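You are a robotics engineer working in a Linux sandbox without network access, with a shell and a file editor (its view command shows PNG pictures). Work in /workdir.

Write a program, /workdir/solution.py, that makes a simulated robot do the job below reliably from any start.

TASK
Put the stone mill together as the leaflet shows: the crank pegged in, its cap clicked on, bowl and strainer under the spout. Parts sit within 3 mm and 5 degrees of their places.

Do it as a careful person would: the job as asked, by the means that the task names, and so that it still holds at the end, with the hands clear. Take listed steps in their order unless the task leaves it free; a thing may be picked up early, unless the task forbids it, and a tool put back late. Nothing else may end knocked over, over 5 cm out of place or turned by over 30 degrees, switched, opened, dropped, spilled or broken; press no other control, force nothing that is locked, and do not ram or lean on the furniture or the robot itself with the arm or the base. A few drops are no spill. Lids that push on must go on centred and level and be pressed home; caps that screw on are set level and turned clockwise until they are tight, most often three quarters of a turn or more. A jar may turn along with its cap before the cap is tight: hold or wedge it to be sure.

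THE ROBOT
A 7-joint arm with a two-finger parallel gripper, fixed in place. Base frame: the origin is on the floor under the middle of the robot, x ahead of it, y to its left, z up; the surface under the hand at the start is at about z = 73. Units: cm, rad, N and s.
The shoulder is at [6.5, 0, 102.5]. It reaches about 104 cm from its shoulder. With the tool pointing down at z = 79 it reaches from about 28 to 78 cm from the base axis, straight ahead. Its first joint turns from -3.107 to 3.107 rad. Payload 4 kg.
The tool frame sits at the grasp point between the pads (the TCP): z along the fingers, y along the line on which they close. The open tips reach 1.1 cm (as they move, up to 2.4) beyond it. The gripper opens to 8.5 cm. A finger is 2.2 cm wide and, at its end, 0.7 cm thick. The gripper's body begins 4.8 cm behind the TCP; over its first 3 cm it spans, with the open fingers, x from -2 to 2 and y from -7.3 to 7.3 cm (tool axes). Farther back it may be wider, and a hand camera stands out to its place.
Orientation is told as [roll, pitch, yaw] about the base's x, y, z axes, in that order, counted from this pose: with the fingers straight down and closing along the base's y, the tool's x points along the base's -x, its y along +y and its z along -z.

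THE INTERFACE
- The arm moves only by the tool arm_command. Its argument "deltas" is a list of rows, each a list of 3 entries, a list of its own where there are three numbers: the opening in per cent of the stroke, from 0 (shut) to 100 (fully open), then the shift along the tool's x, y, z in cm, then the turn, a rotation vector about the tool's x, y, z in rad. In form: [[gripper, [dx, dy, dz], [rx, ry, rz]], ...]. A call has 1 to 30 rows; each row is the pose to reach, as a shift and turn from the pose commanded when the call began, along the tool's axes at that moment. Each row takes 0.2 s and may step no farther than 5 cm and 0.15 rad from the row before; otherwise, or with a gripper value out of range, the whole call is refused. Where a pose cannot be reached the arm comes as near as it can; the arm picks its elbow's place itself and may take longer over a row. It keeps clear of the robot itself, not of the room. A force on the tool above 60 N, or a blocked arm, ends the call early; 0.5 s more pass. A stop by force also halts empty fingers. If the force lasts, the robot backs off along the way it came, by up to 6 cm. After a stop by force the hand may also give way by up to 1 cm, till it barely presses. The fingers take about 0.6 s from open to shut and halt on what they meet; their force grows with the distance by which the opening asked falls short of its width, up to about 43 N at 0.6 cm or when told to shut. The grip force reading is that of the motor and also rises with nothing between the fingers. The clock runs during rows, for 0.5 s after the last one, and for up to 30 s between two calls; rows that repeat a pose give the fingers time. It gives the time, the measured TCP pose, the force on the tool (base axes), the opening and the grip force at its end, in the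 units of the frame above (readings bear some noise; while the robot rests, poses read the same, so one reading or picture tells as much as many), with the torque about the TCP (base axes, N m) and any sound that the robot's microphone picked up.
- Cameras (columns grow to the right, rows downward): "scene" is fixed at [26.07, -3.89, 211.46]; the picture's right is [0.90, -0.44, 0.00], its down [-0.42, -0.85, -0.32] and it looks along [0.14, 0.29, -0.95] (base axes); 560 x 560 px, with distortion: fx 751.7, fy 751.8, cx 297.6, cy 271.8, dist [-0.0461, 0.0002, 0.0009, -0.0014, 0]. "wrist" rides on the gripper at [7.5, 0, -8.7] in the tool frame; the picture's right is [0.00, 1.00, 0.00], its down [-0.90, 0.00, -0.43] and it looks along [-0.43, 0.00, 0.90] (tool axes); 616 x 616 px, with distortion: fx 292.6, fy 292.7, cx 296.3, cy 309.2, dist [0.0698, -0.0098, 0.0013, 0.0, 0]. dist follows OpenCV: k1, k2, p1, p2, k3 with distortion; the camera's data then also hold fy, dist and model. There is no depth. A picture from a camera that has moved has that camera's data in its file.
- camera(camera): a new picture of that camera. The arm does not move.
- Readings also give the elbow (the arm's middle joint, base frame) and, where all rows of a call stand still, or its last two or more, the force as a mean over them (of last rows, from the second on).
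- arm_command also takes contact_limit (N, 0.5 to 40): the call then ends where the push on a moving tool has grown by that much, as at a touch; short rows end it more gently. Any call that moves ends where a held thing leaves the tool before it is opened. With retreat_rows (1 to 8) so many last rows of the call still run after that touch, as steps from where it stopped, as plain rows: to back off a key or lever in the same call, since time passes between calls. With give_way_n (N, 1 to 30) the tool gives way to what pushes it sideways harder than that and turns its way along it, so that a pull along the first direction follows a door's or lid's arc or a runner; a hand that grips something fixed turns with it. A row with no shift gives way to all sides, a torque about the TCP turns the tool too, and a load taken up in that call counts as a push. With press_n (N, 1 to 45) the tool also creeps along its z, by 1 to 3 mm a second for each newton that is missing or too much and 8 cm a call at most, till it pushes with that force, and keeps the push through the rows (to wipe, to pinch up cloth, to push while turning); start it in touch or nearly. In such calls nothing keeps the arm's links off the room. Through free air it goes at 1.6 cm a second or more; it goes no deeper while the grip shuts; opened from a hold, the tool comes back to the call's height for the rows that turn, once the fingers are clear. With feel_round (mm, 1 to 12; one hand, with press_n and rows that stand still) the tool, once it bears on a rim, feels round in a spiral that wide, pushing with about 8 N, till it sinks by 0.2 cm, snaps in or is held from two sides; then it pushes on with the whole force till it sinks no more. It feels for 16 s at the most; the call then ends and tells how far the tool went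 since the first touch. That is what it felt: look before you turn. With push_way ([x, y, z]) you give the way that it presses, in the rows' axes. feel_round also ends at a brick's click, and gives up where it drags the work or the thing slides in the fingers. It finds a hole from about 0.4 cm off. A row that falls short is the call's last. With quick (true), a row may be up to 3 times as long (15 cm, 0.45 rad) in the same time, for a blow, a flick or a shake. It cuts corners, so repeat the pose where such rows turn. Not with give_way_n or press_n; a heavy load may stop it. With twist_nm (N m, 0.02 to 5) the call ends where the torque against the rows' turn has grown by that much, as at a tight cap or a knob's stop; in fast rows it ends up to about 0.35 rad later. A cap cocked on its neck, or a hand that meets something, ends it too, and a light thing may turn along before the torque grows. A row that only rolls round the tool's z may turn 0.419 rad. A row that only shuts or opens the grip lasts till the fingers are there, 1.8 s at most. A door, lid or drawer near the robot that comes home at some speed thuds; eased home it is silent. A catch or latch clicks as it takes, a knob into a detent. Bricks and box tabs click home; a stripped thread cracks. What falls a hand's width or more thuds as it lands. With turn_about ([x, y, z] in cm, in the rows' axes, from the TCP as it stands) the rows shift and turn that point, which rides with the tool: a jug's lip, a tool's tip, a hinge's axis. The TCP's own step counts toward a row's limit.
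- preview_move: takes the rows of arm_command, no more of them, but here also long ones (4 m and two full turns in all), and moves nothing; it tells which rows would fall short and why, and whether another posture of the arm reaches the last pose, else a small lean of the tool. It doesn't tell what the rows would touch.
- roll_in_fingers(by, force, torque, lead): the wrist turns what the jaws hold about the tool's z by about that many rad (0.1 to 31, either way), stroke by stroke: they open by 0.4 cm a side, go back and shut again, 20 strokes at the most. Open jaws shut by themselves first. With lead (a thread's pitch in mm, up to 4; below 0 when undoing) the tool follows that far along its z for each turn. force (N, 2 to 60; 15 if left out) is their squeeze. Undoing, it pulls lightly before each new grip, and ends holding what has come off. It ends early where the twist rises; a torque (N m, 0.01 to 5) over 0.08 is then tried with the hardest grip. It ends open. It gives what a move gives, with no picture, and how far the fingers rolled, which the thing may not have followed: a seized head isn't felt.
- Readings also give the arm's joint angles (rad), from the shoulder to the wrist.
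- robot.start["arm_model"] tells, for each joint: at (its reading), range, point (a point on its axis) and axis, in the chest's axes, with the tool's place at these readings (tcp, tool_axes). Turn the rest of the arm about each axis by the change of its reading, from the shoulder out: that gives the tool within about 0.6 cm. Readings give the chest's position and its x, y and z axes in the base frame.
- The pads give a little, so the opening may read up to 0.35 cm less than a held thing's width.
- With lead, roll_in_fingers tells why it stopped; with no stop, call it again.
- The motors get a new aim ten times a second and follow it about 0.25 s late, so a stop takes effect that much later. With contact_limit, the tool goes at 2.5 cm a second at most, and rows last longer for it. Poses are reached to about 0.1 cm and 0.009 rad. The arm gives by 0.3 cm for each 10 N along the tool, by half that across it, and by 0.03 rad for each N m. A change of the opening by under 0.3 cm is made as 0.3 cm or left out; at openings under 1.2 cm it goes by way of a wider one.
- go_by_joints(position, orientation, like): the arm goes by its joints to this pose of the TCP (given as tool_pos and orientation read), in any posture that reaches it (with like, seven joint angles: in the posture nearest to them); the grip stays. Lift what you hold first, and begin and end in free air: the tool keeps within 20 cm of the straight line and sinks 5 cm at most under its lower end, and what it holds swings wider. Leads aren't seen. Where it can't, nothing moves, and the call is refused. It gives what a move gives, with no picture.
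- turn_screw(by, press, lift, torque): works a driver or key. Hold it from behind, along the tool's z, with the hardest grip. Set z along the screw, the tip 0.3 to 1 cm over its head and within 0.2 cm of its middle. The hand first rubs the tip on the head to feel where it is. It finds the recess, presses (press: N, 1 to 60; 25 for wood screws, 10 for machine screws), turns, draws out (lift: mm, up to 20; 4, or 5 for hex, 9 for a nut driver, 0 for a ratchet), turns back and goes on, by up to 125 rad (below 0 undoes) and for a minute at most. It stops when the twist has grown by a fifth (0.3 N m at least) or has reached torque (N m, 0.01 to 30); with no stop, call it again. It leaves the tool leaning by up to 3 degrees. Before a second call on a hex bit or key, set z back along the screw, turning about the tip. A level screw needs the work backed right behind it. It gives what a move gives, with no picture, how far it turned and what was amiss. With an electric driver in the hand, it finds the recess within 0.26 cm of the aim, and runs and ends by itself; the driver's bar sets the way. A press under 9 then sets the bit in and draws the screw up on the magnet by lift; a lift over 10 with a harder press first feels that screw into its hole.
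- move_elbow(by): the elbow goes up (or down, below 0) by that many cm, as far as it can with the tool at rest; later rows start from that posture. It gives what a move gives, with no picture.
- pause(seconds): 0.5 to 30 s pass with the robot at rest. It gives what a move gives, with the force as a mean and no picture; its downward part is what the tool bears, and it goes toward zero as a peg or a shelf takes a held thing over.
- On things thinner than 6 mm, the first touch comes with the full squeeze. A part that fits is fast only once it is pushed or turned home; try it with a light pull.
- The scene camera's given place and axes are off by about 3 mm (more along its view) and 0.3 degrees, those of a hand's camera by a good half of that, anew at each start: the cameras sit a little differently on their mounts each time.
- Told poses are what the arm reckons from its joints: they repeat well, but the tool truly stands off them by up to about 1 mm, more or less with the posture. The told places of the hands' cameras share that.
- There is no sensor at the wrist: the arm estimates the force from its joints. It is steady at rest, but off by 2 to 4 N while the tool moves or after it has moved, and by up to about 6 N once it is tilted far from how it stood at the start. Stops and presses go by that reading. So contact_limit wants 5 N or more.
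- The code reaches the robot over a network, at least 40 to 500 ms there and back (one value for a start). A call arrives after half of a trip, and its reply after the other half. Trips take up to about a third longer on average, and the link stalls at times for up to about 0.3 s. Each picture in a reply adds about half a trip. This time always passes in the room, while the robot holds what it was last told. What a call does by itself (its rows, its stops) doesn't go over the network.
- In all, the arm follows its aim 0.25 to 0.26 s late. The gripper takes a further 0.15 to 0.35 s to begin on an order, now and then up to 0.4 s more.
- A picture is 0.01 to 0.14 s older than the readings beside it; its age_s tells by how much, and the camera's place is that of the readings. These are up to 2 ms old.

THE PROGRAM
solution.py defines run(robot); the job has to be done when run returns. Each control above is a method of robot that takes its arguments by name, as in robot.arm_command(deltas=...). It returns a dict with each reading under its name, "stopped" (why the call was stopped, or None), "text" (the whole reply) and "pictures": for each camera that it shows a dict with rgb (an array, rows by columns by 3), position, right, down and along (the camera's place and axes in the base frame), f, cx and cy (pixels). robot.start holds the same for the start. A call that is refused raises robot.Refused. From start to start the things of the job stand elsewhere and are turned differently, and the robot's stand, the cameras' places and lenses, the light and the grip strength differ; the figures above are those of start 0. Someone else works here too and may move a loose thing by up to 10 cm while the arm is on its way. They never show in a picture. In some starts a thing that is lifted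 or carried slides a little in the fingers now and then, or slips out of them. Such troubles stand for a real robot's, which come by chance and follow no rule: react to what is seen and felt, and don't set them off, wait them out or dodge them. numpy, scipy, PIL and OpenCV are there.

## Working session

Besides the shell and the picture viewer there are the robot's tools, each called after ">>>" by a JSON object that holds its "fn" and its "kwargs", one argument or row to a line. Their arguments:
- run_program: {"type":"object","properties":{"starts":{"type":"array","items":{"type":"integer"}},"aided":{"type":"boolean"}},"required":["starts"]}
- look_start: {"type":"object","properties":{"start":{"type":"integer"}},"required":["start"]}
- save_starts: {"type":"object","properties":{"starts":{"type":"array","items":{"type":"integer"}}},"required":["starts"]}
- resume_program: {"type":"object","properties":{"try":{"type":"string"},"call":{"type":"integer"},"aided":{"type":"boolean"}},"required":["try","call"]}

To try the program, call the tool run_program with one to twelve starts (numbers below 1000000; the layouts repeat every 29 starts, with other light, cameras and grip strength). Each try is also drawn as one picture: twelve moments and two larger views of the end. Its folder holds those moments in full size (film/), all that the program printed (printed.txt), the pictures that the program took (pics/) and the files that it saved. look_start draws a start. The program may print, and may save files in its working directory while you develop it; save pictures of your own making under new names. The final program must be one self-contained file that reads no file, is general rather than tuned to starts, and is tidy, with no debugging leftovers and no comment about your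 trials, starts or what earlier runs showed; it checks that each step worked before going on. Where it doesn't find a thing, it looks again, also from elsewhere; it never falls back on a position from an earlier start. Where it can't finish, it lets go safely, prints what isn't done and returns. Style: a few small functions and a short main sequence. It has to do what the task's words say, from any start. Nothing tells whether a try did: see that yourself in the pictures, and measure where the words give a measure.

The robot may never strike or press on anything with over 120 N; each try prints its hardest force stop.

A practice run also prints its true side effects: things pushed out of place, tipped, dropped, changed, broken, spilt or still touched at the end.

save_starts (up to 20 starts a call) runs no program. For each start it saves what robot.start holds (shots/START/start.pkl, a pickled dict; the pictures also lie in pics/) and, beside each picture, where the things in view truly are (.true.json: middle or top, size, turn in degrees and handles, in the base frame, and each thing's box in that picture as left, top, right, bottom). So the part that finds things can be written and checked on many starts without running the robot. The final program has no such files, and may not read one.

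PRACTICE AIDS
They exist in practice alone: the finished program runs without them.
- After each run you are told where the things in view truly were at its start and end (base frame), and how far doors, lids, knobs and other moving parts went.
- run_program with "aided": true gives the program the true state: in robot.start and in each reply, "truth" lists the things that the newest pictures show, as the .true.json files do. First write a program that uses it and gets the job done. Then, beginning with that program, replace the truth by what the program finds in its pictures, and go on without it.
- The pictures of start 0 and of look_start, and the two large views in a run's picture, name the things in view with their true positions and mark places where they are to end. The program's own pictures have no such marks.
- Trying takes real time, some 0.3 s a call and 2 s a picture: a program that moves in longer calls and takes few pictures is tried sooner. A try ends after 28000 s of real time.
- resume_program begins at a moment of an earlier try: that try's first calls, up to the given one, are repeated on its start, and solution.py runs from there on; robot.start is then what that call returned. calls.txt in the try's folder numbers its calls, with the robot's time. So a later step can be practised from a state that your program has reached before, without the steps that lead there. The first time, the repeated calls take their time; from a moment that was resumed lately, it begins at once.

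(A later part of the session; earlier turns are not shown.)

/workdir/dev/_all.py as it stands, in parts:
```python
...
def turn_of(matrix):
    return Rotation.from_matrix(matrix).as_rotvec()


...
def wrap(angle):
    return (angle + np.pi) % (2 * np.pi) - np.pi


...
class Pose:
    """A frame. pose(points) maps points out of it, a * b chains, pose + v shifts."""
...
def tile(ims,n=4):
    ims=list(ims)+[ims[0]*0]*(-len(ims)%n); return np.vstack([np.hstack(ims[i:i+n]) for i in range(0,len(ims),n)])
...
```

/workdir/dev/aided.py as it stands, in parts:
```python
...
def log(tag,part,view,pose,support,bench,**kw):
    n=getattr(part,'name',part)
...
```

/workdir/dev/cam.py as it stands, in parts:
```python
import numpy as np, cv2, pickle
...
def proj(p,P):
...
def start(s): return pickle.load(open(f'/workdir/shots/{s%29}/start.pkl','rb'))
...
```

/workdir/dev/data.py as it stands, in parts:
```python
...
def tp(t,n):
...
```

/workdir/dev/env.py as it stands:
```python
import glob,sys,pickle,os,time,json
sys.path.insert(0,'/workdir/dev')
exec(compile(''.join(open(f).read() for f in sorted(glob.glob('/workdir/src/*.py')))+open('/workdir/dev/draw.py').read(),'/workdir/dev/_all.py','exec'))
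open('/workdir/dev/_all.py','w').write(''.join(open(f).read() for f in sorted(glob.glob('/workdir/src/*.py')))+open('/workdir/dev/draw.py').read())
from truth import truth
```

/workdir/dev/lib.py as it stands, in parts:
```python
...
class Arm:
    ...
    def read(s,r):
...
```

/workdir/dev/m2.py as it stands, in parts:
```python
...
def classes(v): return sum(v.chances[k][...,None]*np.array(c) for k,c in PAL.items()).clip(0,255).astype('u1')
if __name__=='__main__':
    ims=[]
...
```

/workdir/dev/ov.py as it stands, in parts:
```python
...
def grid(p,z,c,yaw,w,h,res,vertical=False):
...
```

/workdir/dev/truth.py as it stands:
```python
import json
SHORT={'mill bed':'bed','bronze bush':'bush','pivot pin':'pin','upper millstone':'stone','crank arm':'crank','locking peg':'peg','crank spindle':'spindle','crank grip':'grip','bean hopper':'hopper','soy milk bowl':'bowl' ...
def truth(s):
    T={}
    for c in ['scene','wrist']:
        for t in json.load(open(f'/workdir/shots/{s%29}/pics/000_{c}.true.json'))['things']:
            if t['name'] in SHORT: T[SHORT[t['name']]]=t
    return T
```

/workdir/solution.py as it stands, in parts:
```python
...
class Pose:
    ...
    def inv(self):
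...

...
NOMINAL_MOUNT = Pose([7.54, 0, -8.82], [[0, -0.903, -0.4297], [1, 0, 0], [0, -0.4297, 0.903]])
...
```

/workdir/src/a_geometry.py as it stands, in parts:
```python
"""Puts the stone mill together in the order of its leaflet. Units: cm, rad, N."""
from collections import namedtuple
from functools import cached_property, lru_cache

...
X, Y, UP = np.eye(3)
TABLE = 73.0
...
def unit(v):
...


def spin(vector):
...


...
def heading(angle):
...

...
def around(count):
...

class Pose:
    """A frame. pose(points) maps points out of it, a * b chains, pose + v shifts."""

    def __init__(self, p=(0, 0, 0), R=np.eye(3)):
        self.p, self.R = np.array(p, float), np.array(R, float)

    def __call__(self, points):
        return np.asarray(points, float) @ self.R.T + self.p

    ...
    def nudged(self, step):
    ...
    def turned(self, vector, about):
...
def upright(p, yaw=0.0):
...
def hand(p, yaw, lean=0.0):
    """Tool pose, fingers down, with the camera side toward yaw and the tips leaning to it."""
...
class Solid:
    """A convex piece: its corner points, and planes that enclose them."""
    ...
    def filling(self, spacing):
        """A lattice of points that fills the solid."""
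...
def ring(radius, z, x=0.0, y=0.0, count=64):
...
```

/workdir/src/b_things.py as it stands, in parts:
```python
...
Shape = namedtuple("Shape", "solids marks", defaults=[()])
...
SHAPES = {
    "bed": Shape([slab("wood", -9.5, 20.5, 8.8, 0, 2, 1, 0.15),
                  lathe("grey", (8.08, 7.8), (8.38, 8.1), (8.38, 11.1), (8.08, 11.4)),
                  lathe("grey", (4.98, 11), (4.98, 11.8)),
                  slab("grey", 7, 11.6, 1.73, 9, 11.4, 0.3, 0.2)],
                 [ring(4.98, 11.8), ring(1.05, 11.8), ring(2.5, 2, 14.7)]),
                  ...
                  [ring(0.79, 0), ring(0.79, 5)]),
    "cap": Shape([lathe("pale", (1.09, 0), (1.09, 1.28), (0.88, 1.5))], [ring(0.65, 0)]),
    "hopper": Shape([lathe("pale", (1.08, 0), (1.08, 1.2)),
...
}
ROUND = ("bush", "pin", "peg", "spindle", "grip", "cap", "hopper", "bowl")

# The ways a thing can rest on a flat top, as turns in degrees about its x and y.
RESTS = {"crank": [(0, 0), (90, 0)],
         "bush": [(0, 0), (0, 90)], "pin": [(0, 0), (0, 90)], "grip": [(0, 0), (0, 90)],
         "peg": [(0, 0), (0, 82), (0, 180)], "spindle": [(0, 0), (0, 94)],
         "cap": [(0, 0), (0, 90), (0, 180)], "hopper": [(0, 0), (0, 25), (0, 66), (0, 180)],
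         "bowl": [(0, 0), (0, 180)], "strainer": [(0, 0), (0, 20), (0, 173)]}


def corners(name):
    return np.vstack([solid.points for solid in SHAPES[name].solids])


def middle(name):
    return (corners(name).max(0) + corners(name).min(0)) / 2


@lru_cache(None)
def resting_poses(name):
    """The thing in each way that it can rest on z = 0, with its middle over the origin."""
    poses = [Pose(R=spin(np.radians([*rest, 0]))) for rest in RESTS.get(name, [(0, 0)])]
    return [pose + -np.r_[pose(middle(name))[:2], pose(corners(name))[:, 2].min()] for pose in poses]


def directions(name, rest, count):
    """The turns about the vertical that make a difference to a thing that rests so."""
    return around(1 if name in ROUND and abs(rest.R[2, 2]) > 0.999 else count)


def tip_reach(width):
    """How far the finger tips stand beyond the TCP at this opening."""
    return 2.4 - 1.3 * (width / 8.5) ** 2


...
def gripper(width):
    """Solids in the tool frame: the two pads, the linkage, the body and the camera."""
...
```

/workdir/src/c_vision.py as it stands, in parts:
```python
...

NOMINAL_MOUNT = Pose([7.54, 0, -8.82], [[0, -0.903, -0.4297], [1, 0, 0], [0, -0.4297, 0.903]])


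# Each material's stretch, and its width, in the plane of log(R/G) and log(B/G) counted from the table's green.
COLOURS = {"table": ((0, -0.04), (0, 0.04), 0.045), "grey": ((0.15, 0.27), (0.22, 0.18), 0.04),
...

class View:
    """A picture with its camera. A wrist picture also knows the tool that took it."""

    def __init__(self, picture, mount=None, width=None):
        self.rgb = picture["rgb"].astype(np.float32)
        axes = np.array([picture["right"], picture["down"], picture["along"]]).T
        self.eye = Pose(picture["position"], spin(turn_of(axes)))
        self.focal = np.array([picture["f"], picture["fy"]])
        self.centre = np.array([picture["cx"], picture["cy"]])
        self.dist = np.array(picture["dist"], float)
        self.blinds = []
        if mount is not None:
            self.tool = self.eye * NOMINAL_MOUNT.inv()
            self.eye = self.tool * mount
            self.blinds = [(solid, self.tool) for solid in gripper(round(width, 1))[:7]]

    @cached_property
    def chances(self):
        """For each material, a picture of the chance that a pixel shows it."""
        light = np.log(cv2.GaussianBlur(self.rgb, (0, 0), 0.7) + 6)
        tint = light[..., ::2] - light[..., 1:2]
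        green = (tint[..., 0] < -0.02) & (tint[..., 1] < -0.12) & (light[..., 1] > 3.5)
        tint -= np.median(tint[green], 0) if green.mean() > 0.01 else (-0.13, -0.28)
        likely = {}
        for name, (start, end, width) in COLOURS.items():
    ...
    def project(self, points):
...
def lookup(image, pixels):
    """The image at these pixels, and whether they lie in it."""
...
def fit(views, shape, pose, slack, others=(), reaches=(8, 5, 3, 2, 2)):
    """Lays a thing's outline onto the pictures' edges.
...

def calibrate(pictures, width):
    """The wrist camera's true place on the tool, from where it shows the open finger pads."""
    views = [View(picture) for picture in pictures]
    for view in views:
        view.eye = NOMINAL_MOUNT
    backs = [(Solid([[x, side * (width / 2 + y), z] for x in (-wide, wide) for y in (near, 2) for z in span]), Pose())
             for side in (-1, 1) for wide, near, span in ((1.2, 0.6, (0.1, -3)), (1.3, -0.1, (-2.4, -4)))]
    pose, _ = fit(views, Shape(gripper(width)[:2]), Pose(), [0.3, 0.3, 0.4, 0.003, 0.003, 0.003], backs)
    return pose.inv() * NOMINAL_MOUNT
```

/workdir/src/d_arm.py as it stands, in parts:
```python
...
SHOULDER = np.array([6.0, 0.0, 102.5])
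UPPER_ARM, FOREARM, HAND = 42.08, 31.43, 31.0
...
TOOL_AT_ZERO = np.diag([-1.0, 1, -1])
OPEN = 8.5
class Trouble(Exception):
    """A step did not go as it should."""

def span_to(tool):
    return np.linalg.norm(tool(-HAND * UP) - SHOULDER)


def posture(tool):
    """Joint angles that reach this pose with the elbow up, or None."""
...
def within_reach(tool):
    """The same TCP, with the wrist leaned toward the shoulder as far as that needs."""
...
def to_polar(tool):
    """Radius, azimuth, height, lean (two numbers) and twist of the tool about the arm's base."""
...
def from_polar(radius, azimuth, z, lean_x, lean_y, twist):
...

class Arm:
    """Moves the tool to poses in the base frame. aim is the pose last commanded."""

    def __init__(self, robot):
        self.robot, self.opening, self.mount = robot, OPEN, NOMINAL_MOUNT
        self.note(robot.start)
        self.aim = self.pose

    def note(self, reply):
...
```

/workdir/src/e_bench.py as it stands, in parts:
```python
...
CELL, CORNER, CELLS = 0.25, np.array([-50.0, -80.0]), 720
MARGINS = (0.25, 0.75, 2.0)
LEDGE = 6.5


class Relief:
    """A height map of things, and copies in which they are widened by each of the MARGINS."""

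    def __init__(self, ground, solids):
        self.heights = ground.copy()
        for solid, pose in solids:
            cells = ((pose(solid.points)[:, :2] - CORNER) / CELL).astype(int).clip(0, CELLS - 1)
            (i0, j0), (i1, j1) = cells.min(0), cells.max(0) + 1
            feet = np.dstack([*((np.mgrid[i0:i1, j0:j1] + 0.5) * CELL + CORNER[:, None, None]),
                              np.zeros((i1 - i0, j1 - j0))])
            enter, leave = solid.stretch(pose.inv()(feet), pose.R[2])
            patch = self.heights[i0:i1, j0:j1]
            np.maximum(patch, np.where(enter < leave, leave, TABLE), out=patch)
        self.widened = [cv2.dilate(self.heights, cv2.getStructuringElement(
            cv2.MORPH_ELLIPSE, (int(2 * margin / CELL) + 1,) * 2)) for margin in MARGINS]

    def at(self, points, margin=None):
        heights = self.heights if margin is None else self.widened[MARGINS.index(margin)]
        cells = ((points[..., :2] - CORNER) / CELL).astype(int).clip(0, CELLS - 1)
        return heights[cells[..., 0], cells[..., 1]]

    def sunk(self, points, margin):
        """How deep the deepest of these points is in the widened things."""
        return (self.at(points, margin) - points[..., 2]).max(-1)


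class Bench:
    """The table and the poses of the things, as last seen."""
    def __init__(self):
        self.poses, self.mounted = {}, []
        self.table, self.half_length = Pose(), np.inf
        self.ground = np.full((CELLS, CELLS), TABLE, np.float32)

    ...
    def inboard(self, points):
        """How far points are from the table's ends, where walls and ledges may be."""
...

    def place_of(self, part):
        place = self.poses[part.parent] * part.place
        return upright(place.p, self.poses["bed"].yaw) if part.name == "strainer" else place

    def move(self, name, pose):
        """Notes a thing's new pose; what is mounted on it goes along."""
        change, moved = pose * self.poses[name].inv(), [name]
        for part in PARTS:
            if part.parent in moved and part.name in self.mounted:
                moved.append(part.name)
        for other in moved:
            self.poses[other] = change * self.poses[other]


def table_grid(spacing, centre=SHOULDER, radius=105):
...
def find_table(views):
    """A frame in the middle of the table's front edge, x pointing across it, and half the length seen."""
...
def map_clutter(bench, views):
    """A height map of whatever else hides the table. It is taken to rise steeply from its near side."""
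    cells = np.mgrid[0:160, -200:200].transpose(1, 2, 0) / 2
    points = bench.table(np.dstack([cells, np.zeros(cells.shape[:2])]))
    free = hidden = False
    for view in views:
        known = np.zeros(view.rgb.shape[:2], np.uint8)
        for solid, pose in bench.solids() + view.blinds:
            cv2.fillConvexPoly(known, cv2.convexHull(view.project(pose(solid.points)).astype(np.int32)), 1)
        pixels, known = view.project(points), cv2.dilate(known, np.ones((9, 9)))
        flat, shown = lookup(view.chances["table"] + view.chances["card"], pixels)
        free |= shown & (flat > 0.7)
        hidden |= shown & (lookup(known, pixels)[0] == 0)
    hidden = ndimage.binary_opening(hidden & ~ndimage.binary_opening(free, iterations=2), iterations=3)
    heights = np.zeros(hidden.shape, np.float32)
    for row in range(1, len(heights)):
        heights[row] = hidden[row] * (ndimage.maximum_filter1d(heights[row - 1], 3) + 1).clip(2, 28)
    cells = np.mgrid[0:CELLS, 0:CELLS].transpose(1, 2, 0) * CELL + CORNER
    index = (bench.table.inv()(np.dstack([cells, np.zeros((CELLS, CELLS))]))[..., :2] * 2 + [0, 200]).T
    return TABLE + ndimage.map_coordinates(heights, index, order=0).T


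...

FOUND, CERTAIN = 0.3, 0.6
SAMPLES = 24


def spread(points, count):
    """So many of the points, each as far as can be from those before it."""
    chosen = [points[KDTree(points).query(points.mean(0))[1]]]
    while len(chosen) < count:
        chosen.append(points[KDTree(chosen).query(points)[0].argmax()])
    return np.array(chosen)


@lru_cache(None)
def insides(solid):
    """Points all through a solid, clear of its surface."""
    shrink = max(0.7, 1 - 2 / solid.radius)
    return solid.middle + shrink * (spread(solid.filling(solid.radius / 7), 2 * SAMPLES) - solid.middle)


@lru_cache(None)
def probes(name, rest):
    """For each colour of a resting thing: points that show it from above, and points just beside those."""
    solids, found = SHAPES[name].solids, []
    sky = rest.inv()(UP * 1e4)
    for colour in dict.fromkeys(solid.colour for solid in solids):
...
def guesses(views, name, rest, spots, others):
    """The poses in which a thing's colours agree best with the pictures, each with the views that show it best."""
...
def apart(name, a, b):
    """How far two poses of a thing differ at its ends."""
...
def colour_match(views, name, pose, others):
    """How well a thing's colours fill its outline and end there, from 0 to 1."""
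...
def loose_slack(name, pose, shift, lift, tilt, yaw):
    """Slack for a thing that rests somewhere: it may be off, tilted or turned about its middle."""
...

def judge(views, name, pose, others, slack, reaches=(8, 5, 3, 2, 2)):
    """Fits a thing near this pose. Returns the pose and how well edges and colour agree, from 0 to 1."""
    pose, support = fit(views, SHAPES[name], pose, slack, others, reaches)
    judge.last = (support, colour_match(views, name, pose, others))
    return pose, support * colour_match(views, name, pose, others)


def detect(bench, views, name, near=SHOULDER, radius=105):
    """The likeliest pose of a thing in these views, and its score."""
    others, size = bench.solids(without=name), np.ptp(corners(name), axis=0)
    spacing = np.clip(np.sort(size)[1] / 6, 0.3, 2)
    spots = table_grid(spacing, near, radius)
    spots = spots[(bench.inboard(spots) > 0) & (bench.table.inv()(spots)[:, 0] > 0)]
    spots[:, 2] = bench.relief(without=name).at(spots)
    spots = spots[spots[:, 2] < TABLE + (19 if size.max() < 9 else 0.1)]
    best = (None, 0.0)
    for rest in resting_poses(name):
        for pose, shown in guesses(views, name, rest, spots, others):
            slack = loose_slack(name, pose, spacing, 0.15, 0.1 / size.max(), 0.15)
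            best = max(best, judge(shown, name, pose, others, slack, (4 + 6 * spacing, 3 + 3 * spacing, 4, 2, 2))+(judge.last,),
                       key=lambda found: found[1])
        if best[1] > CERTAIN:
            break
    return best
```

View /workdir/pics/a.png

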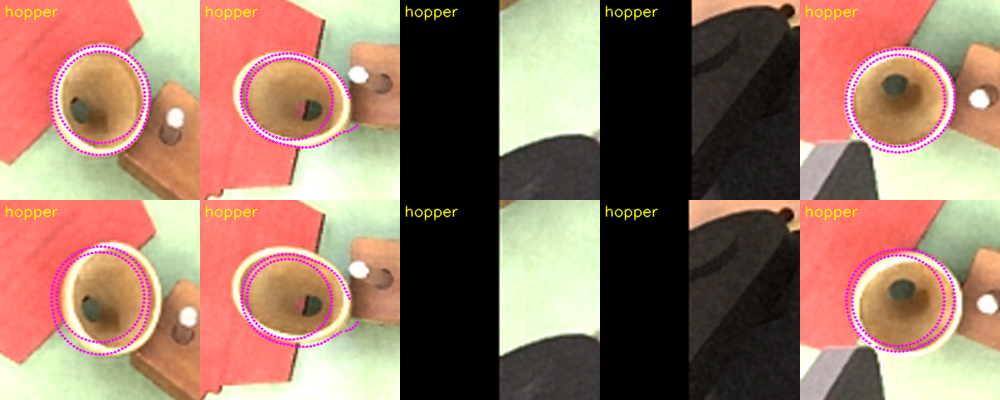

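```bash
cd /workdir && cat > dev/t9.py <<'E'
from data import *
M=[]
for s in range(29):
    r=start(s); tool=Pose(r["tool_pos"], Rotation.from_euler("xyz", r["orientation"]).as_matrix() @ TOOL_AT_ZERO)
    m=tool.inv()*View(r['pictures']['wrist']).eye; M.append(np.r_[m.p,turn_of(m.R@NOMINAL_MOUNT.R.T)*100])
    if s<2: print(r['tool_pos'],r['orientation'],r['pictures']['wrist']['position'],r['pictures']['wrist']['right'],list(r))
    sc=View(r['pictures']['scene']); hit=sc.eye.p+sc.eye.R[:,2]*(73-sc.eye.p[2])/sc.eye.R[2,2]; b=tp(truth(s)['bed'],'bed').p
    print(s,'hit-bed az %.0f r %.0f tool az %.0f z %.0f foot %.1f'%(np.degrees(wrap(np.arctan2(hit[1],hit[0]-6)-np.arctan2(b[1],b[0]-6))),np.hypot(hit[0]-6,hit[1]),np.degrees(np.arctan2(tool.p[1],tool.p[0]-6)-np.arctan2(b[1],b[0]-6)),tool.p[2],b[2]),[(n,t['tilt']) for n,t in truth(s).items() if t['tilt']],end=' | ')
print();print(np.mean(M,0),np.std(M,0))
E
python3 dev/t9.py; ls runs/009_start14/pics | tail -12; tail -5 runs/009_start14/calls.txt | cut -c1-200; grep -n -i "crank" runs/009_start14/printed.txt | cut -c1-200 | head
```

```text
[3.51, 45.88, 101.65] [0.0, 0.0, 0.0] [ -3.94  45.83 110.48] [-0.  1.  0.] ['stopped', 'text', 'time_s', 'tool_pos', 'orientation', 'ft_force', 'ft_torque', 'grip_width', 'gripper_force', 'joint angles', 'elbow', 'chest position', 'chest axes', 'pictures', 'arm_model']
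0 hit-bed az -5 r 56 tool az 45 z 102 foot 73.0 [] | [45.18, 8.42, 108.81] [0.0, 0.0, 0.005] [ 37.71   8.45 117.63] [-0.  1.  0.] ['stopped', 'text', 'time_s', 'tool_pos', 'orientation', 'ft_force', 'ft_torque', 'grip_width', 'gripper_force', 'joint angles', 'elbow', 'chest position', 'chest axes', 'pictures', 'arm_model']
1 hit-bed az -10 r 53 tool az -41 z 109 foot 73.0 [('hopper', 25)] | 2 hit-bed az -0 r 59 tool az -26 z 106 foot 73.0 [] | 3 hit-bed az -2 r 53 tool az 43 z 112 foot 73.0 [] | 4 hit-bed az -10 r 62 tool az -23 z 107 foot 73.0 [] | 5 hit-bed az -9 r 63 tool az -30 z 110 foot 73.0 [] | 6 hit-bed az -12 r 60 tool az 15 z 108 foot 73.0 [] | 7 hit-bed az 1 r 48 tool az -12 z 106 foot 73.0 [] | 8 hit-bed az -23 r 52 tool az -23 z 111 foot 73.0 [] | 9 hit-bed az -12 r 65 tool az -34 z 103 foot 73.0 [] | 10 hit-bed az 3 r 47 tool az 21 z 107 foot 73.0 [] | 11 hit-bed az -9 r 54 tool az -22 z 111 foot 73.0 [] | 12 hit-bed az -8 r 59 tool az 7 z 110 foot 73.0 [] | 13 hit-bed az -5 r 58 tool az -36 z 103 foot 73.0 [] | 14 hit-bed az -22 r 59 tool az -16 z 102 foot 73.0 [] | 15 hit-bed az -8 r 53 tool az -43 z 106 foot 73.0 [] | 16 hit-bed az 0 r 45 tool az 13 z 109 foot 73.0 [] | 17 hit-bed az -14 r 57 tool az 12 z 110 foot 73.0 [] | 18 hit-bed az -18 r 60 tool az -10 z 107 foot 73.0 [] | 19 hit-bed az -8 r 66 tool az 20 z 112 foot 73.0 [] | 20 hit-bed az -14 r 52 tool az -24 z 109 foot 73.0 [] | 21 hit-bed az -9 r 57 tool az -47 z 108 foot 73.0 [] | 22 hit-bed az -10 r 51 tool az 15 z 109 foot 73.0 [] | 23 hit-bed az -15 r 55 tool az 35 z 110 foot 73.0 [] | 24 hit-bed az -7 r 52 tool az -19 z 102 foot 73.0 [] | 25 hit-bed az -17 r 55 tool az -8 z 101 foot 73.0 [] | 26 hit-bed az 1 r 53 tool az 33 z 112 foot 73.0 [] | 27 hit-bed az -19 r 59 tool az -51 z 111 foot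 73.0 [] | 28 hit-bed az -17 r 56 tool az -13 z 107 foot 73.0 [] | 
[ 7.5   0.01 -8.84 -0.04 -0.04 -0.  ] [0.05 0.06 0.02 0.08 0.07 0.12]
151_wrist.json
151_wrist.png
154_wrist.json
154_wrist.png
155_scene.json
155_scene.png
157_wrist.json
157_wrist.png
160_wrist.json
160_wrist.png
161_scene.json
161_scene.png
130 207.1 s camera
131 208.2 s arm_command
132 209.8 s arm_command
133 209.9 s camera
134 210.1 s camera
32:== crank
33:hover crank (41.26 12.21 72.99 yaw -100.4 tilt 0.0) sup 0.88 true (41.20 12.20 73.00 yaw -100.0 tilt 0.0) tilt 0 err [ 0.06  0.01 -0.01] {'cost': np.float64(0.30582054489346355), 'lean': np.float64
36:held crank (37.42 48.73 86.98 yaw -42.6 tilt 0.2) sup 0.86 true (37.30 48.70 86.90 yaw -43.0 tilt 0.0) tilt 1 err [0.12 0.03 0.08] {'held': (-2.13 -0.01 2.60 yaw 180.0 tilt 180.0)}
41:in crank (38.59 47.57 86.91 yaw -42.2 tilt 0.0) sup 0.00 true (38.50 47.50 86.80 yaw -42.0 tilt 0.0) tilt 0 err [0.09 0.07 0.11] 
42:seated crank (40.25 46.00 87.00 yaw -42.6 tilt 0.1) sup 0.57 true (32.30 53.80 73.00 yaw 134.0 tilt 0.0) tilt 180 err [ 7.95 -7.8  14.  ] {'off': array([-0.01, -0.11,  0.04])}
61:  mill crank crank (40.04 45.97 86.82 yaw -41.1 tilt 0.1) sup 0.26 true (32.30 53.80 73.00 yaw 134.0 tilt 0.0) tilt 180 err [ 7.74 -7.83 13.82] 
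72:{'name': 'crank grip', 'centre': [54.1, 10.9, 74.3], 'size': [2.6, 2.6, 5.0], 'yaw': 94.0, 'tilt': 90, 'foot_top_z': [72.5, 76.1]}
76:{'name': 'crank grip', 'centre': [54.1, 10.9, 74.3], 'size': [2.6, 2.6, 5.0], 'yaw': 94.0, 'tilt': 90, 'foot_top_z': [72.5, 76.1]}
80:{'name': 'crank grip', 'centre': [54.1, 10.9, 74.3], 'size': [2.6, 2.6, 5.0], 'yaw': 94.0, 'tilt': 90, 'foot_top_z': [72.5, 76.1]}
```

```bash
cd /workdir && cat > dev/crop.py <<'E'
from data import *
def load(f):
    d=json.load(open(f[:-4]+'.json')); d['rgb']=cv2.imread(f)[:,:,::-1]; return View(d)
def crop(v,p,r,size=300):
    c=v.project(np.array(p,float)); z=size/(2*r*v.focal[0]/max(1,(np.array(p)-v.eye.p)@v.eye.R[:,2]))
    return cv2.warpAffine(np.clip(v.rgb[:,:,::-1]*1.3,0,255).astype('u1'),np.array([[z,0,size/2-c[0]*z],[0,z,size/2-c[1]*z]]),(size,size),flags=cv2.INTER_CUBIC)
if __name__=='__main__':
    p=np.array(list(map(float,sys.argv[2:5]))); c=[]
    for f in sorted(glob.glob(sys.argv[1])):
        v=load(f); uv=v.project(p)
        if (uv>30).all() and (uv<[580,380 if 'wrist' in f else 530]).all():
            im=crop(v,p,float(sys.argv[5])); cv2.putText(im,os.path.basename(f),(4,16),0,.5,(0,255,255)); c.append(im)
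    cv2.imwrite('pics/a.png',tile(c[-10:],5))
E
python3 dev/crop.py 'runs/009_start14/pics/1[2-6]*.png' 32.3 53.8 74 7
```

```text
(no output)
```

View /workdir/pics/a.png

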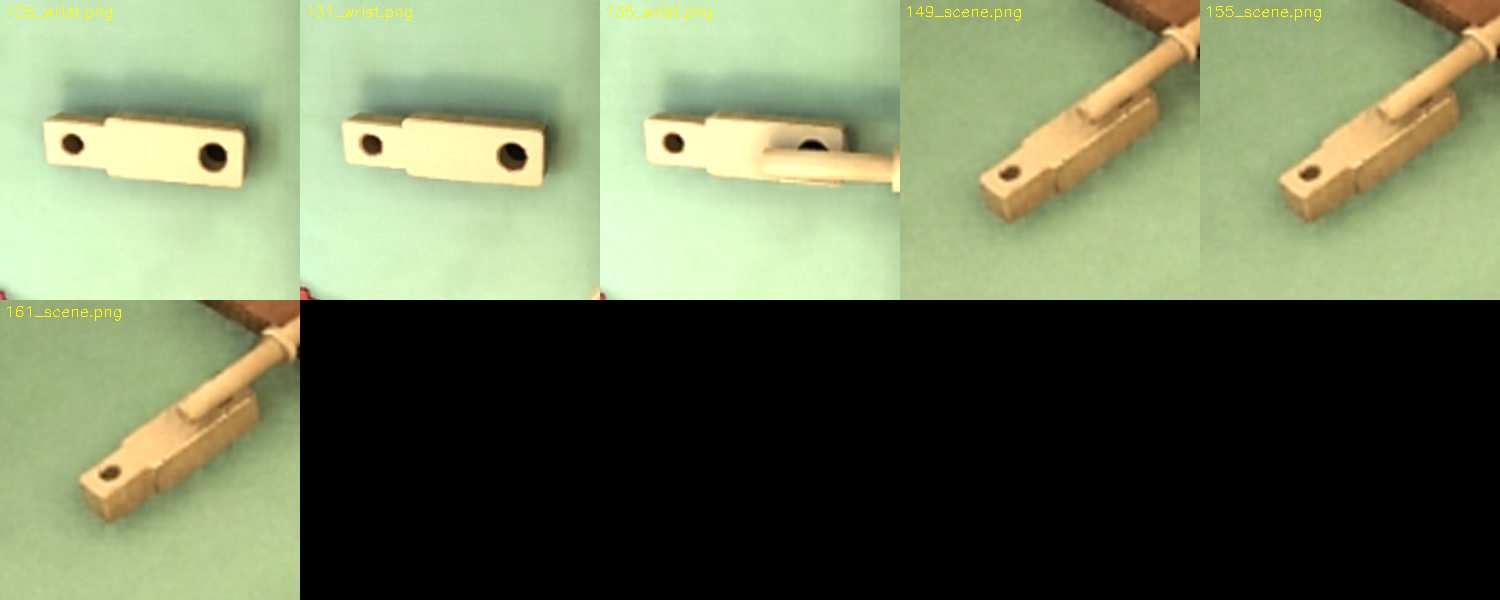

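```bash
cd /workdir && python3 - <<'E'
p='src/c_vision.py'; s=open(p).read()
i=s.index('class View:'); j=s.index('    @cached_property')
s=s[:i]+'''class View:
    """A picture of the wrist camera, with the tool's pose and opening as it was taken."""

    def __init__(self, picture, tool, mount, width):
        self.rgb = picture["rgb"].astype(np.float32)
        self.tool, self.eye = tool, tool * mount
        self.focal = np.array([picture["f"], picture["fy"]])
        self.centre = np.array([picture["cx"], picture["cy"]])
        self.dist = np.array(picture["dist"], float)
        self.blinds = [(solid, tool) for solid in gripper(round(width, 1))[:7]]

'''+s[j:]
i=s.index('def calibrate(')
s=s[:i]+'''def calibrate(pictures, mount, width):
    """The wrist camera's true place on the tool, from where it shows the open finger pads."""
    views = [View(picture, Pose(), mount, width) for picture in pictures]
    for view in views:
        view.blinds = [(Solid([[x, side * (width / 2 + y), z] for x in (-wide, wide) for y in (near, 2) for z in span]),
                        Pose()) for side in (-1, 1)
                       for wide, near, span in ((1.2, 0.6, (0.1, -3)), (1.3, -0.1, (-2.4, -4)))]
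    pose, _ = fit(views, Shape(gripper(width)[:2]), Pose(), [0.3, 0.3, 0.4, 0.003, 0.003, 0.003])
    return pose.inv() * mount


'''
i=s.index('NOMINAL_MOUNT = '); j=s.index("# Each material's")
s=s[:i]+s[j:]
open(p,'w').write(s)

p='src/b_things.py'; s=open(p).read()
s=s.replace('''[ring(0.65, 0)]),''','''[ring(0.65, 0)]),''')
i=s.index('# The ways a thing can rest'); j=s.index('def corners')
s=s[:i]+'''# The ways a thing can rest on a flat top, as turns in degrees about its x and y.
RESTS = {"crank": [(0, 0), (90, 0), (0, -90)],
         "bush": [(0, 0), (0, 90)], "pin": [(0, 0), (0, 90)], "grip": [(0, 0), (0, 90)],
         "peg": [(0, 0), (0, 82), (0, 180)], "spindle": [(0, 0), (0, 94)],
         "cap": [(0, 0), (0, 90), (0, 180)], "hopper": [(0, 0), (0, 25), (0, 66), (0, 88), (0, 180)],
         "bowl": [(0, 0), (0, 180)], "strainer": [(0, 0), (0, 20), (0, 173)]}
HOMES = {"pin": Pose([-7, 0, 0.4]), "spindle": Pose([1.4, 0, 0.6])}

Part = namedtuple("Part", "name parent place depth width tips waist way", defaults=[None, -UP])

# In the leaflet's order. place: in the parent's frame. depth: how far the part goes in, along way.
# width: between the fingers. tips: how high over the part's foot they end. waist: where to hold it to turn it over.
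PARTS = [
    Part("bush", "bed", Pose([0, 0, 10.4]), 1.4, 2.0, 1.55, 1.25),
    Part("pin", "bush", Pose(), 2.2, 1.0, 2.6, 2.4),
    Part("stone", "bed", Pose([0, 0, 11.8]), 3.0, 7.2, 3.2),
    Part("crank", "stone", Pose([-6.72, 0, 2.18]), 2.7, 2.6, 0.35, 0.95, X),
    Part("peg", "stone", Pose([-3.55, 0, 2.32]), 3.1, 1.58, 3.25, 3.6),
    Part("spindle", "crank", Pose([-3, 0, 0.1]), 1.8, 1.2, 4.4, 4.6),
    Part("grip", "spindle", Pose([0, 0, 2.25]), 5.85, 2.6, 2.4, 2.5),
    Part("cap", "spindle", Pose([0, 0, 7.3]), 0.8, 2.18, 0.35, 1.1),
    Part("hopper", "stone", Pose([2.7, 0, 4.2]), 1.2, 5.38, 2.9, 4.1),
    Part("bowl", "bed", Pose([14.7, 0, 1.55]), 0.5, 0.4, 2.4),
    Part("strainer", "bowl", Pose([0, 0, 2.2]), 2.1, 1.6, 1.7),
]
PARENTS = {part.name: part.parent for part in PARTS}


'''+s[j:]
s=s.replace('''ROUND = ("bush", "pin", "peg", "spindle", "grip", "cap", "hopper", "bowl")
''','''ROUND = ("bush", "pin", "peg", "spindle", "grip", "cap", "hopper", "bowl")
REVERSIBLE = ("bush", "pin", "grip", "crank")
''')
s=s.replace('''def corners(name):''','''@lru_cache(None)
def corners(name):''')
s=s.replace('''def tip_reach''','''def equivalents(name, pose, flips=False):
    """The poses in which a thing fills the same space as in this one."""
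    poses = [pose, pose * Pose().turned(np.pi * X, middle(name))][:1 + (flips and name in REVERSIBLE)]
    if name not in ROUND:
        return poses
    return [each * upright([0, 0, 0], np.arctan2(each.R[2, 1], each.R[2, 0]) + yaw)
            for each in poses for yaw in around(24)]


def tip_reach''')
s=s.rstrip()+'''


@lru_cache(None)
def gripper_points(width):
    """Points all over the gripper: those of the pads, of the linkage and body, and of the wrist and camera."""
    solids = gripper(width)
    return [np.vstack([np.vstack([spread(solid.points, 12), solid.filling(spacing)]) for solid in group])
            for group, spacing in ((solids[:2], 0.8), (solids[2:7], 1.3), (solids[7:], 2.0))]


'''
open(p,'w').write(s)

p='src/e_bench.py'; s=open(p).read()
i=s.index('def spread('); j=s.index('@lru_cache(None)\ndef insides'); spread=s[i:j]; s=s[:i]+s[j:]
s=s.replace("LEDGE = 6.5\n","LEDGE_HEIGHT, LEDGE_WIDTH = TABLE + 33, 8.0\n")
s=s.replace('''    def place_of(self''','''    def fouls_wall(self, points):
        return (self.inboard(points) < np.where(points[..., 2] > LEDGE_HEIGHT, LEDGE_WIDTH, 1.5)).any()

    def place_of(self''')
s=s.replace("    free = hidden = False\n","    free = hidden = card = False\n")
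s=s.replace('''        hidden |= shown''','''        card |= shown & (lookup(view.chances["card"], pixels)[0] > 0.5)
        hidden |= shown''')
s=s.replace("    heights = np.zeros(hidden.shape, np.float32)\n","    heights = np.zeros(hidden.shape, np.float32)\n")
s=s.replace("ndimage.map_coordinates(heights, index","ndimage.map_coordinates(np.maximum(heights, np.float32(0.1) * card), index")
s=s.replace('''    def at(self, points, margin=None):
        heights = self.heights if margin is None else self.widened[MARGINS.index(margin)]
        cells = ((points[..., :2] - CORNER) / CELL).astype(int).clip(0, CELLS - 1)
        return heights[cells[..., 0], cells[..., 1]]

''','')
s=s.replace("(self.at(points, margin) - points[..., 2]).max(-1)","(map_at(self.widened[MARGINS.index(margin)], points) - points[..., 2]).max(-1)")
s=s.replace('''class Relief:''','''def map_at(grid, points):
    cells = ((points[..., :2] - CORNER) / CELL).astype(int).clip(0, CELLS - 1)
    return grid[cells[..., 0], cells[..., 1]]


class Relief:''')
s=s.replace("FOUND, CERTAIN = 0.3, 0.6","FOUND, LIKELY, CERTAIN = 0.3, 0.6, 0.85")
i=s.index('def judge(')
s=s[:i]+'''def judge(views, name, pose, others, slack, reaches=(8, 5, 3, 2, 2)):
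    """Fits a thing near this pose. Returns the pose and how well edges and colour agree, from 0 to 1."""
    pose, support = fit(views, SHAPES[name], pose, slack, others, reaches)
    return Match(pose, support * colour_match(views, name, pose, others))


def best_of(matches):
    return max(matches, key=lambda match: match.score, default=Match(None, 0.0))


def refit(bench, views, name, pose, shift):
    """Fits a loose thing that is within about this shift of the pose; the crank may also lie end for end."""
    size = np.ptp(corners(name), axis=0).max()
    tilt = 0.1 if name == "hopper" and pose.tilt > 0.1 else 0.1 / size
    ends = [pose, pose * Pose().turned(np.pi * UP, middle(name))][:1 + (name == "crank")]
    return best_of(judge(views, name, end, bench.solids(without=name), loose_slack(name, end, shift, 0.12, tilt, 0.15),
                         (4 + 6 * shift, 3 + 3 * shift, 4, 2, 2)) for end in ends)


def detect(bench, views, name, near=SHOULDER, radius=105):
    """The likeliest pose of a loose thing in these views."""
    size, best = np.ptp(corners(name), axis=0), Match(None, 0.0)
    if name in HOMES:
        best = refit(bench, views, name, bench.poses["block"] * HOMES[name], 0.1)
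        if best.score > FOUND:
            return best
    spacing = np.clip(np.sort(size)[1] / 6, 0.3, 2)
    spots = table_grid(spacing, near, radius)
    spots = spots[(bench.depth(spots) > 0) & (map_at(bench.ground, spots) < TABLE + 3)]
    spots[:, 2] = map_at(bench.relief(without=name).heights, spots) if size.max() < 9 else TABLE
    for rest in resting_poses(name):
        if best.score > LIKELY:
            spots = spots[np.linalg.norm(spots - best.pose.p, axis=1) < size.max()]
        found = best_of(refit(bench, shown, name, pose, spacing)
                        for pose, shown in guesses(views, name, rest, spots, bench.solids(without=name)))
        best = found if found.score > best.score + 0.03 else best
        if best.score > CERTAIN:
            break
    return best


'''
s=s.replace("SAMPLES = 24\n",'SAMPLES = 24\n\nMatch = namedtuple("Match", "pose score")\n')
s=s.replace('''    def fouls_wall(''','''    def depth(self, points):
        """How far points are from the table's front edge and ends."""
        return np.minimum(self.inboard(points), self.table.inv()(points)[..., 0])

    def fouls_wall(''')
s=s.replace('''            if part.parent in moved and part.name in self.mounted:''','''            if part.parent in moved and part.name in self.mounted:''')
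open(p,'w').write(s)
p='src/a_geometry.py'; s=open(p).read()
s=s.replace("class Pose:",spread+"class Pose:")
open(p,'w').write(s)

p='src/d_arm.py'; s=open(p).read()
i=s.index('class Arm:')
s=s[:i]+'''def between(start, goal, stride):
    """Poses on the straight way from start to goal, the goal included."""
    step = np.r_[goal.p - start.p, turn_of(goal.R @ start.R.T)]
    count = int(max(np.linalg.norm(step[:3]) / stride, np.linalg.norm(step[3:]) / 0.11)) + 1
    return [start.nudged(step * k / count) for k in range(1, count + 1)]


class Arm:
    """Moves the tool to poses in the base frame. held is the pose of the part in the fingers, if there is one."""

    def __init__(self, robot):
        self.robot, self.opening, self.held = robot, OPEN, None
        self.note(robot.start)
        camera = robot.start["pictures"]["wrist"]
        axes = np.array([camera["right"], camera["down"], camera["along"]]).T
        self.mount = self.pose.inv() * Pose(camera["position"], spin(turn_of(axes)))

    def note(self, reply):
        self.pose = Pose(reply["tool_pos"], Rotation.from_euler("xyz", reply["orientation"]).as_matrix() @ TOOL_AT_ZERO)
        self.width, self.reply = reply["grip_width"], reply
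        if self.held and "left the tool" in str(reply["stopped"]):
            self.held = None
            raise Trouble("it slipped out of the fingers")

    def send(self, poses, **options):
        rows = [[float(self.opening / OPEN * 100), step.p.tolist(), turn_of(step.R).tolist()]
                for step in (self.pose.inv() * pose for pose in poses)]
        self.note(self.robot.arm_command(deltas=rows, **options))

    def follow(self, poses, **options):
        """Runs through the poses and tells whether the arm got to the last one."""
        while poses:
            rows = between(self.pose, poses[0], 4.5) + poses[1:]
            rows, poses = rows[:29], rows[29:]
            self.send(rows + rows[-1:], **options)
            if self.reply["stopped"] or np.linalg.norm(self.pose.p - rows[-1].p) > 1.5:
                return False
        return True

    def line(self, goal, stride=2.0, **options):
        return self.follow(between(self.pose, goal, stride), **options)

    def press(self, way, force, seconds, **options):
        self.send([self.pose] * int(5 * seconds), press_n=force, push_way=(way @ self.pose.R).tolist(), **options)

    def swing(self, goal):
        """Goes to a pose in free air by the joints, with the elbow up."""
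        angles = Rotation.from_matrix(goal.R @ TOOL_AT_ZERO).as_euler("xyz")
        self.note(self.robot.go_by_joints(position=goal.p.tolist(), orientation=angles.tolist(),
                                          like=[float(a) for a in posture(goal)]))

    def grip(self, opening):
        self.opening = min(opening, OPEN)
        if opening:
            self.held = None
        self.send([self.pose] * 2)

    def picture(self):
        self.note(self.robot.camera(camera="wrist"))
        return self.reply["pictures"]["wrist"]

    def look(self):
        return View(self.picture(), self.pose, self.mount, self.width)


'''
open(p,'w').write(s)
E
cat > src/f_plan.py <<'E'
# ---------------------------------------------------------------- planning grasps and ways

LEANS = np.radians([0, 10, -10, 20, -20, 30, -30])
BOWL_SLOPE = 0.16
CLEARANCE = 2.5

# pose: the part's, turned to suit. grasp: the tool in the part's frame. target: where to set it down, or None to mount it.
Plan = namedtuple("Plan", "cost pose grasp width target", defaults=[None] * 4)
NO_PLAN = Plan(np.inf)


def cheapest(plans):
    return min(plans, key=lambda plan: plan.cost, default=NO_PLAN)


def pinch(point, yaw, lean, width):
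    """The tool pose that has the ends of the pads at this point."""
    return hand(point, yaw, lean) * Pose(UP * (0.5 - tip_reach(width)))


def mounting_grasps(part):
    """Ways to hold a part so that it can go into its place."""
    def at(x, y, yaw, lean):
        return pinch([x, y, part.tips + 0.5 + 0.61 * abs(np.sin(lean))], yaw, lean, part.width)

    if part.name == "stone":
        return [at(-1.37, 0, side * np.pi / 2, 0) for side in (-1, 1)]
    if part.name == "bowl":
        return [at(0, 4 * side, 0, lean).turned(-side * BOWL_SLOPE * X, np.array([0, 4 * side, 3.2]))
                for side in (-1, 1) for lean in LEANS]
    x = {"crank": -2.2, "strainer": 6.0}.get(part.name, 0)
    return [at(x, 0, yaw, lean) for yaw in (0, np.pi)[:1 + (part.name not in ROUND)] for lean in LEANS]


def turning_grasps(part):
    """Ways to hold a part by its waist from any side, each with the width between the fingers."""
    waist = UP * part.waist
    sides = [(0, part.width), (np.pi / 2, 1.9)][:1 + (part.name == "crank")]
    return [(pinch(waist, yaw, lean, width).turned(roll * X, waist), width)
            for roll, width in sides for yaw in (0, np.pi) for lean in around(48)]


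def opening_for(width):
    return min(OPEN, max(width + 1.6, 2.4))


def effort(bench, relief, tool, width, rise):
    """How awkward it is to have the tool here on a part this wide; endless if it cannot be."""
    joints = tool.R[2, 2] < -0.35 and abs(tool.R[2, 1]) < 0.3 and posture(tool + UP * rise) and posture(tool)
    if not joints:
        return np.inf
    pads, links, rest = map(tool, gripper_points(round(opening_for(width), 1)))
    pads = np.vstack([pads, tool(gripper_points(round(width, 1))[0])])
    if (max(relief.sunk(pads, 0.25) + 0.05, relief.sunk(links, 0.25) + 0.3, relief.sunk(rest, 0.75) + 0.5) > 0
            or bench.fouls_wall(rest) or bench.fouls_wall(rest + UP * 10)):
        return np.inf
    crowding = sum(np.clip(relief.sunk(points, margin) + room, 0, 1)
                   for points, margin, room in ((pads, 0.75, 0.1), (links, 0.75, 1), (links, 2.0, 0), (rest, 2.0, 2)))
    span, wrist_radius = span_to(tool + UP * rise), np.hypot(*(tool(-HAND * UP) - SHOULDER)[:2])
    strain = 0.1 * joints[6] ** 2 + 0.3 * joints[4] ** 2 + 0.3 * max(0, span - 70) + 0.3 * max(0, 26 - wrist_radius)
    return crowding + strain + 1.5 * (np.pi - tool.tilt)


def best_place(bench, relief, part, grasp):
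    """The easiest turn of a part in its place for this grasp."""
    rise = part.depth + 1 if part.way[2] else 0
    return cheapest(Plan(effort(bench, relief, pose * grasp, part.width, rise), pose)
                    for pose in equivalents(part.name, bench.place_of(part)))


def plan_mounting(bench, relief, part):
    """The grasp that serves best both where the part lies and where it goes."""
    best, poses = NO_PLAN, equivalents(part.name, bench.poses[part.name], flips=True)
    for grasp in mounting_grasps(part):
        taking = cheapest(Plan(effort(bench, relief, pose * grasp, part.width, 1), pose, grasp, part.width)
                          for pose in poses)
        if taking.cost < best.cost:
            best = cheapest([best, taking._replace(cost=taking.cost + best_place(bench, relief, part, grasp).cost)])
    return best


def ways_to_lift(bench, relief, part, pose):
    """The easiest form of each turning grasp, drawn up where the pads would meet the table."""
    plans, poses = [], equivalents(part.name, pose, flips=True)
    for grasp, width in turning_grasps(part):
        options = []
        for each in poses:
            tool = each * grasp
            if tool.R[2, 2] < -0.35 and abs(tool.R[2, 1]) < 0.3:
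                pads = tool(gripper_points(round(width, 1))[0])
                lift = max(0, relief.sunk(pads, 0.25) + 0.12)
                if pads[:, 2].min() + lift < each(UP * part.waist)[2] - 0.25:
                    tool += UP * lift
                    options.append(Plan(effort(bench, relief, tool, width, 3), each, each.inv() * tool, width))
        plans.append(cheapest(options))
    return [plan for plan in plans if plan.cost < np.inf]


def free_spots(bench, relief, near):
    """A few open places on the table that the arm reaches well."""
    spots = table_grid(1.0, radius=68)
    room = np.minimum(map_at(ndimage.distance_transform_edt(relief.heights < TABLE + 0.05) * CELL, spots),
                      bench.depth(spots) - 3)
    appeal = (room.clip(None, 11) - 0.03 * np.linalg.norm(spots - near, axis=1)
              - 0.3 * (abs(np.hypot(*(spots - SHOULDER)[:, :2].T) - 52) - 8).clip(0))
    chosen = []
    for _ in range(3):
        chosen.append(spots[appeal.argmax()])
        appeal[np.linalg.norm(spots - chosen[-1], axis=1) < 10] = -np.inf
    return chosen


def ways_down(bench, relief, plans, rests, spots):
    """The plans with each target at which their grasp can set the part down, easiest first."""
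    targets = [(upright(spot, yaw) * rest, 0.5 * rank) for rank, spot in enumerate(spots)
               for rest in rests for yaw in around(16)]
    found = [cheapest(plan._replace(target=target, cost=plan.cost + extra
                                    + effort(bench, relief, target * plan.grasp + UP * 0.1, plan.width, 3))
                      for plan in plans) for target, extra in targets]
    return sorted((plan for plan in found if plan.cost < np.inf), key=lambda plan: plan.cost)


def plan_righting(bench, relief, part):
    """A move that stands the part up in an open place, or else one after which that can be done."""
    pose, rests = bench.poses[part.name], resting_poses(part.name)
    spots, plans = free_spots(bench, relief, pose.p), ways_to_lift(bench, relief, part, pose)
    direct = cheapest(ways_down(bench, relief, plans, rests[:1], spots))
    if direct.cost < np.inf:
        return direct
    for plan in ways_down(bench, relief, plans, rests[1:], spots):
        if ways_down(bench, relief, ways_to_lift(bench, relief, part, plan.target), rests[:1], spots[:1]):
            return plan
    return NO_PLAN


def plan_dragging(bench, relief):
    """The open fingers hook behind the stone to draw it within reach. target is the shift."""
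    stone, plans = bench.poses["stone"], []
    radius, azimuth = to_polar(stone)[:2]
    for aside in np.radians([0, 15, -15, 30, -30, 45, -45]):
        shift = -heading(azimuth + aside) * max(radius - 68, 3) / np.cos(aside)
        if relief.sunk(np.vstack([stone(ring(5, 0.3)) + shift * k / 4 for k in (2, 3, 4)]), 0.75) < 0:
            for lean in np.radians(range(10, 50, 5)):
                tool = upright(stone.p, azimuth + aside) * hand([5.3, 0, 5.3], 0, lean) * Pose([1.1, 0, 2 - tip_reach(5)])
                cost = abs(aside) + sum(effort(bench, relief, tool + shift * k, 3.4, 2) for k in (0, 1))
                plans.append(Plan(cost, stone, stone.inv() * tool, 3.4, shift))
    return cheapest(plans)


def route(bench, relief, start, goal, points):
    """Poses that take the tool round the base to the goal, with these points of its frame clear of everything."""
    a, b = to_polar(start), to_polar(goal)
    change = abs(b - a)
    count = int(max(np.hypot(change[0], change[1] * max(a[0], b[0])) / 2.2, (change[1] + change[3:].sum()) / 0.1)) + 2
    even, options = np.linspace(0, 1, count), []
    for turning, dip in ((even, 0), (even ** 3, 0), (1 - (1 - even) ** 3, 0), (even, 8), (even, 16)):
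        track = a + (b - a) * np.c_[even, even, even, turning, turning, turning]
        track[:, 0] -= dip * np.sin(np.pi * even)
        lifts = [relief.sunk(from_polar(*place)(points), 2.0) + CLEARANCE for place in track]
        floor = ndimage.maximum_filter1d(track[:, 2] + np.clip(lifts, 0, None), 3)
        track[:, 2] = np.minimum(np.maximum.accumulate(floor), np.maximum.accumulate(floor[::-1])[::-1])
        poses = [within_reach(from_polar(*place)) for place in track]
        faults = sum(bench.fouls_wall(pose(points)) + (not posture(pose)) for pose in poses)
        options.append((20 * faults + 0.3 * track[:, 2].max() + 0.1 * dip + 0.5 * (turning is not even), poses))
    poses = [start] + min(options, key=lambda option: option[0])[1] + [goal]
    return [within_reach(pose) for pair in zip(poses, poses[1:]) for pose in between(*pair, 3.0)]


E
cat > src/g_steps.py <<'E'
# ---------------------------------------------------------------- looking round

def travel(arm, bench, goal, name=None):
    """Goes to the goal over everything, with the named part in the fingers if there is one."""
    points = list(gripper_points(round(arm.width if arm.held else arm.opening, 1)))
    if arm.held:
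        points.append(arm.held(corners(name)[::3]))
    relief = bench.relief(without=name if arm.held else None)
    if not arm.follow(route(bench, relief, arm.pose, goal, np.vstack(points))):
        raise Trouble("the arm was stopped on its way")


def overhead(arm, bench, azimuth, radius, z):
    """The tool pose in which the wrist camera looks straight down from about this place."""
    spot = SHOULDER * X + np.clip(radius, 32, 72) * heading(azimuth) + UP * z
    along = bench.table.R @ Y * np.sign(bench.table.inv()(spot)[1])
    spot -= along * max(0, 17 - bench.inboard(spot))
    tool = hand([0, 0, 0], to_polar(Pose(spot))[1], np.radians(25))
    tool += spot - tool(arm.mount.p)
    return tool + UP * max(0, bench.relief().sunk(tool(np.vstack(gripper_points(OPEN))), 2.0) + 5)


def look_from(arm, bench, places, name=None):
    views = []
    for place in places:
        travel(arm, bench, overhead(arm, bench, *place), name)
        views.append(arm.look())
    return views


def survey_places(bench, round_number):
    """Camera places over the whole work area; they differ from round to round."""
    turn, out = 0.2 * np.sin(2 * round_number), 6 * (round_number % 3)
    return [(bench.azimuth + turn + aside, radius + out, 117) for aside, radius in
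            ((0.6, 36), (0, 36), (-0.6, 36), (-0.35, 58), (0.3, 58))]


def survey(arm, bench):
    """Finds the table, the wrist camera's true place and every thing of the job."""
    scene = arm.robot.start["pictures"]["scene"]
    eye, along = np.array(scene["position"]), np.array(scene["along"])
    bench.azimuth = to_polar(Pose(eye + along * (TABLE - eye[2]) / along[2]))[1] + 0.1
    places, shots = survey_places(bench, 0), []
    for place in places[:3]:
        arm.swing(overhead(arm, bench, *place))
        shots.append((arm.picture(), arm.pose))
    arm.mount = calibrate([picture for picture, _ in shots], arm.mount, arm.width)
    views = [View(picture, tool, arm.mount, arm.width) for picture, tool in shots]
    bench.table, bench.half_length = find_table(views)
    views += look_from(arm, bench, places[3:])
    rounds = iter(range(1, 4))
    for name in ("bed", "block", "strainer", "stone", "bowl", "hopper", "crank", "spindle",
                 "grip", "bush", "cap", "peg", "pin"):
        while (match := detect(bench, views, name)).score < FOUND:
            number = next(rounds, None)
            if number is None:
                raise Failure("the %s was not found" % name)
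            views += look_from(arm, bench, survey_places(bench, number))
        bench.poses[name] = match.pose
    bench.ground = map_clutter(bench, views)


def search(arm, bench, name, holding=None):
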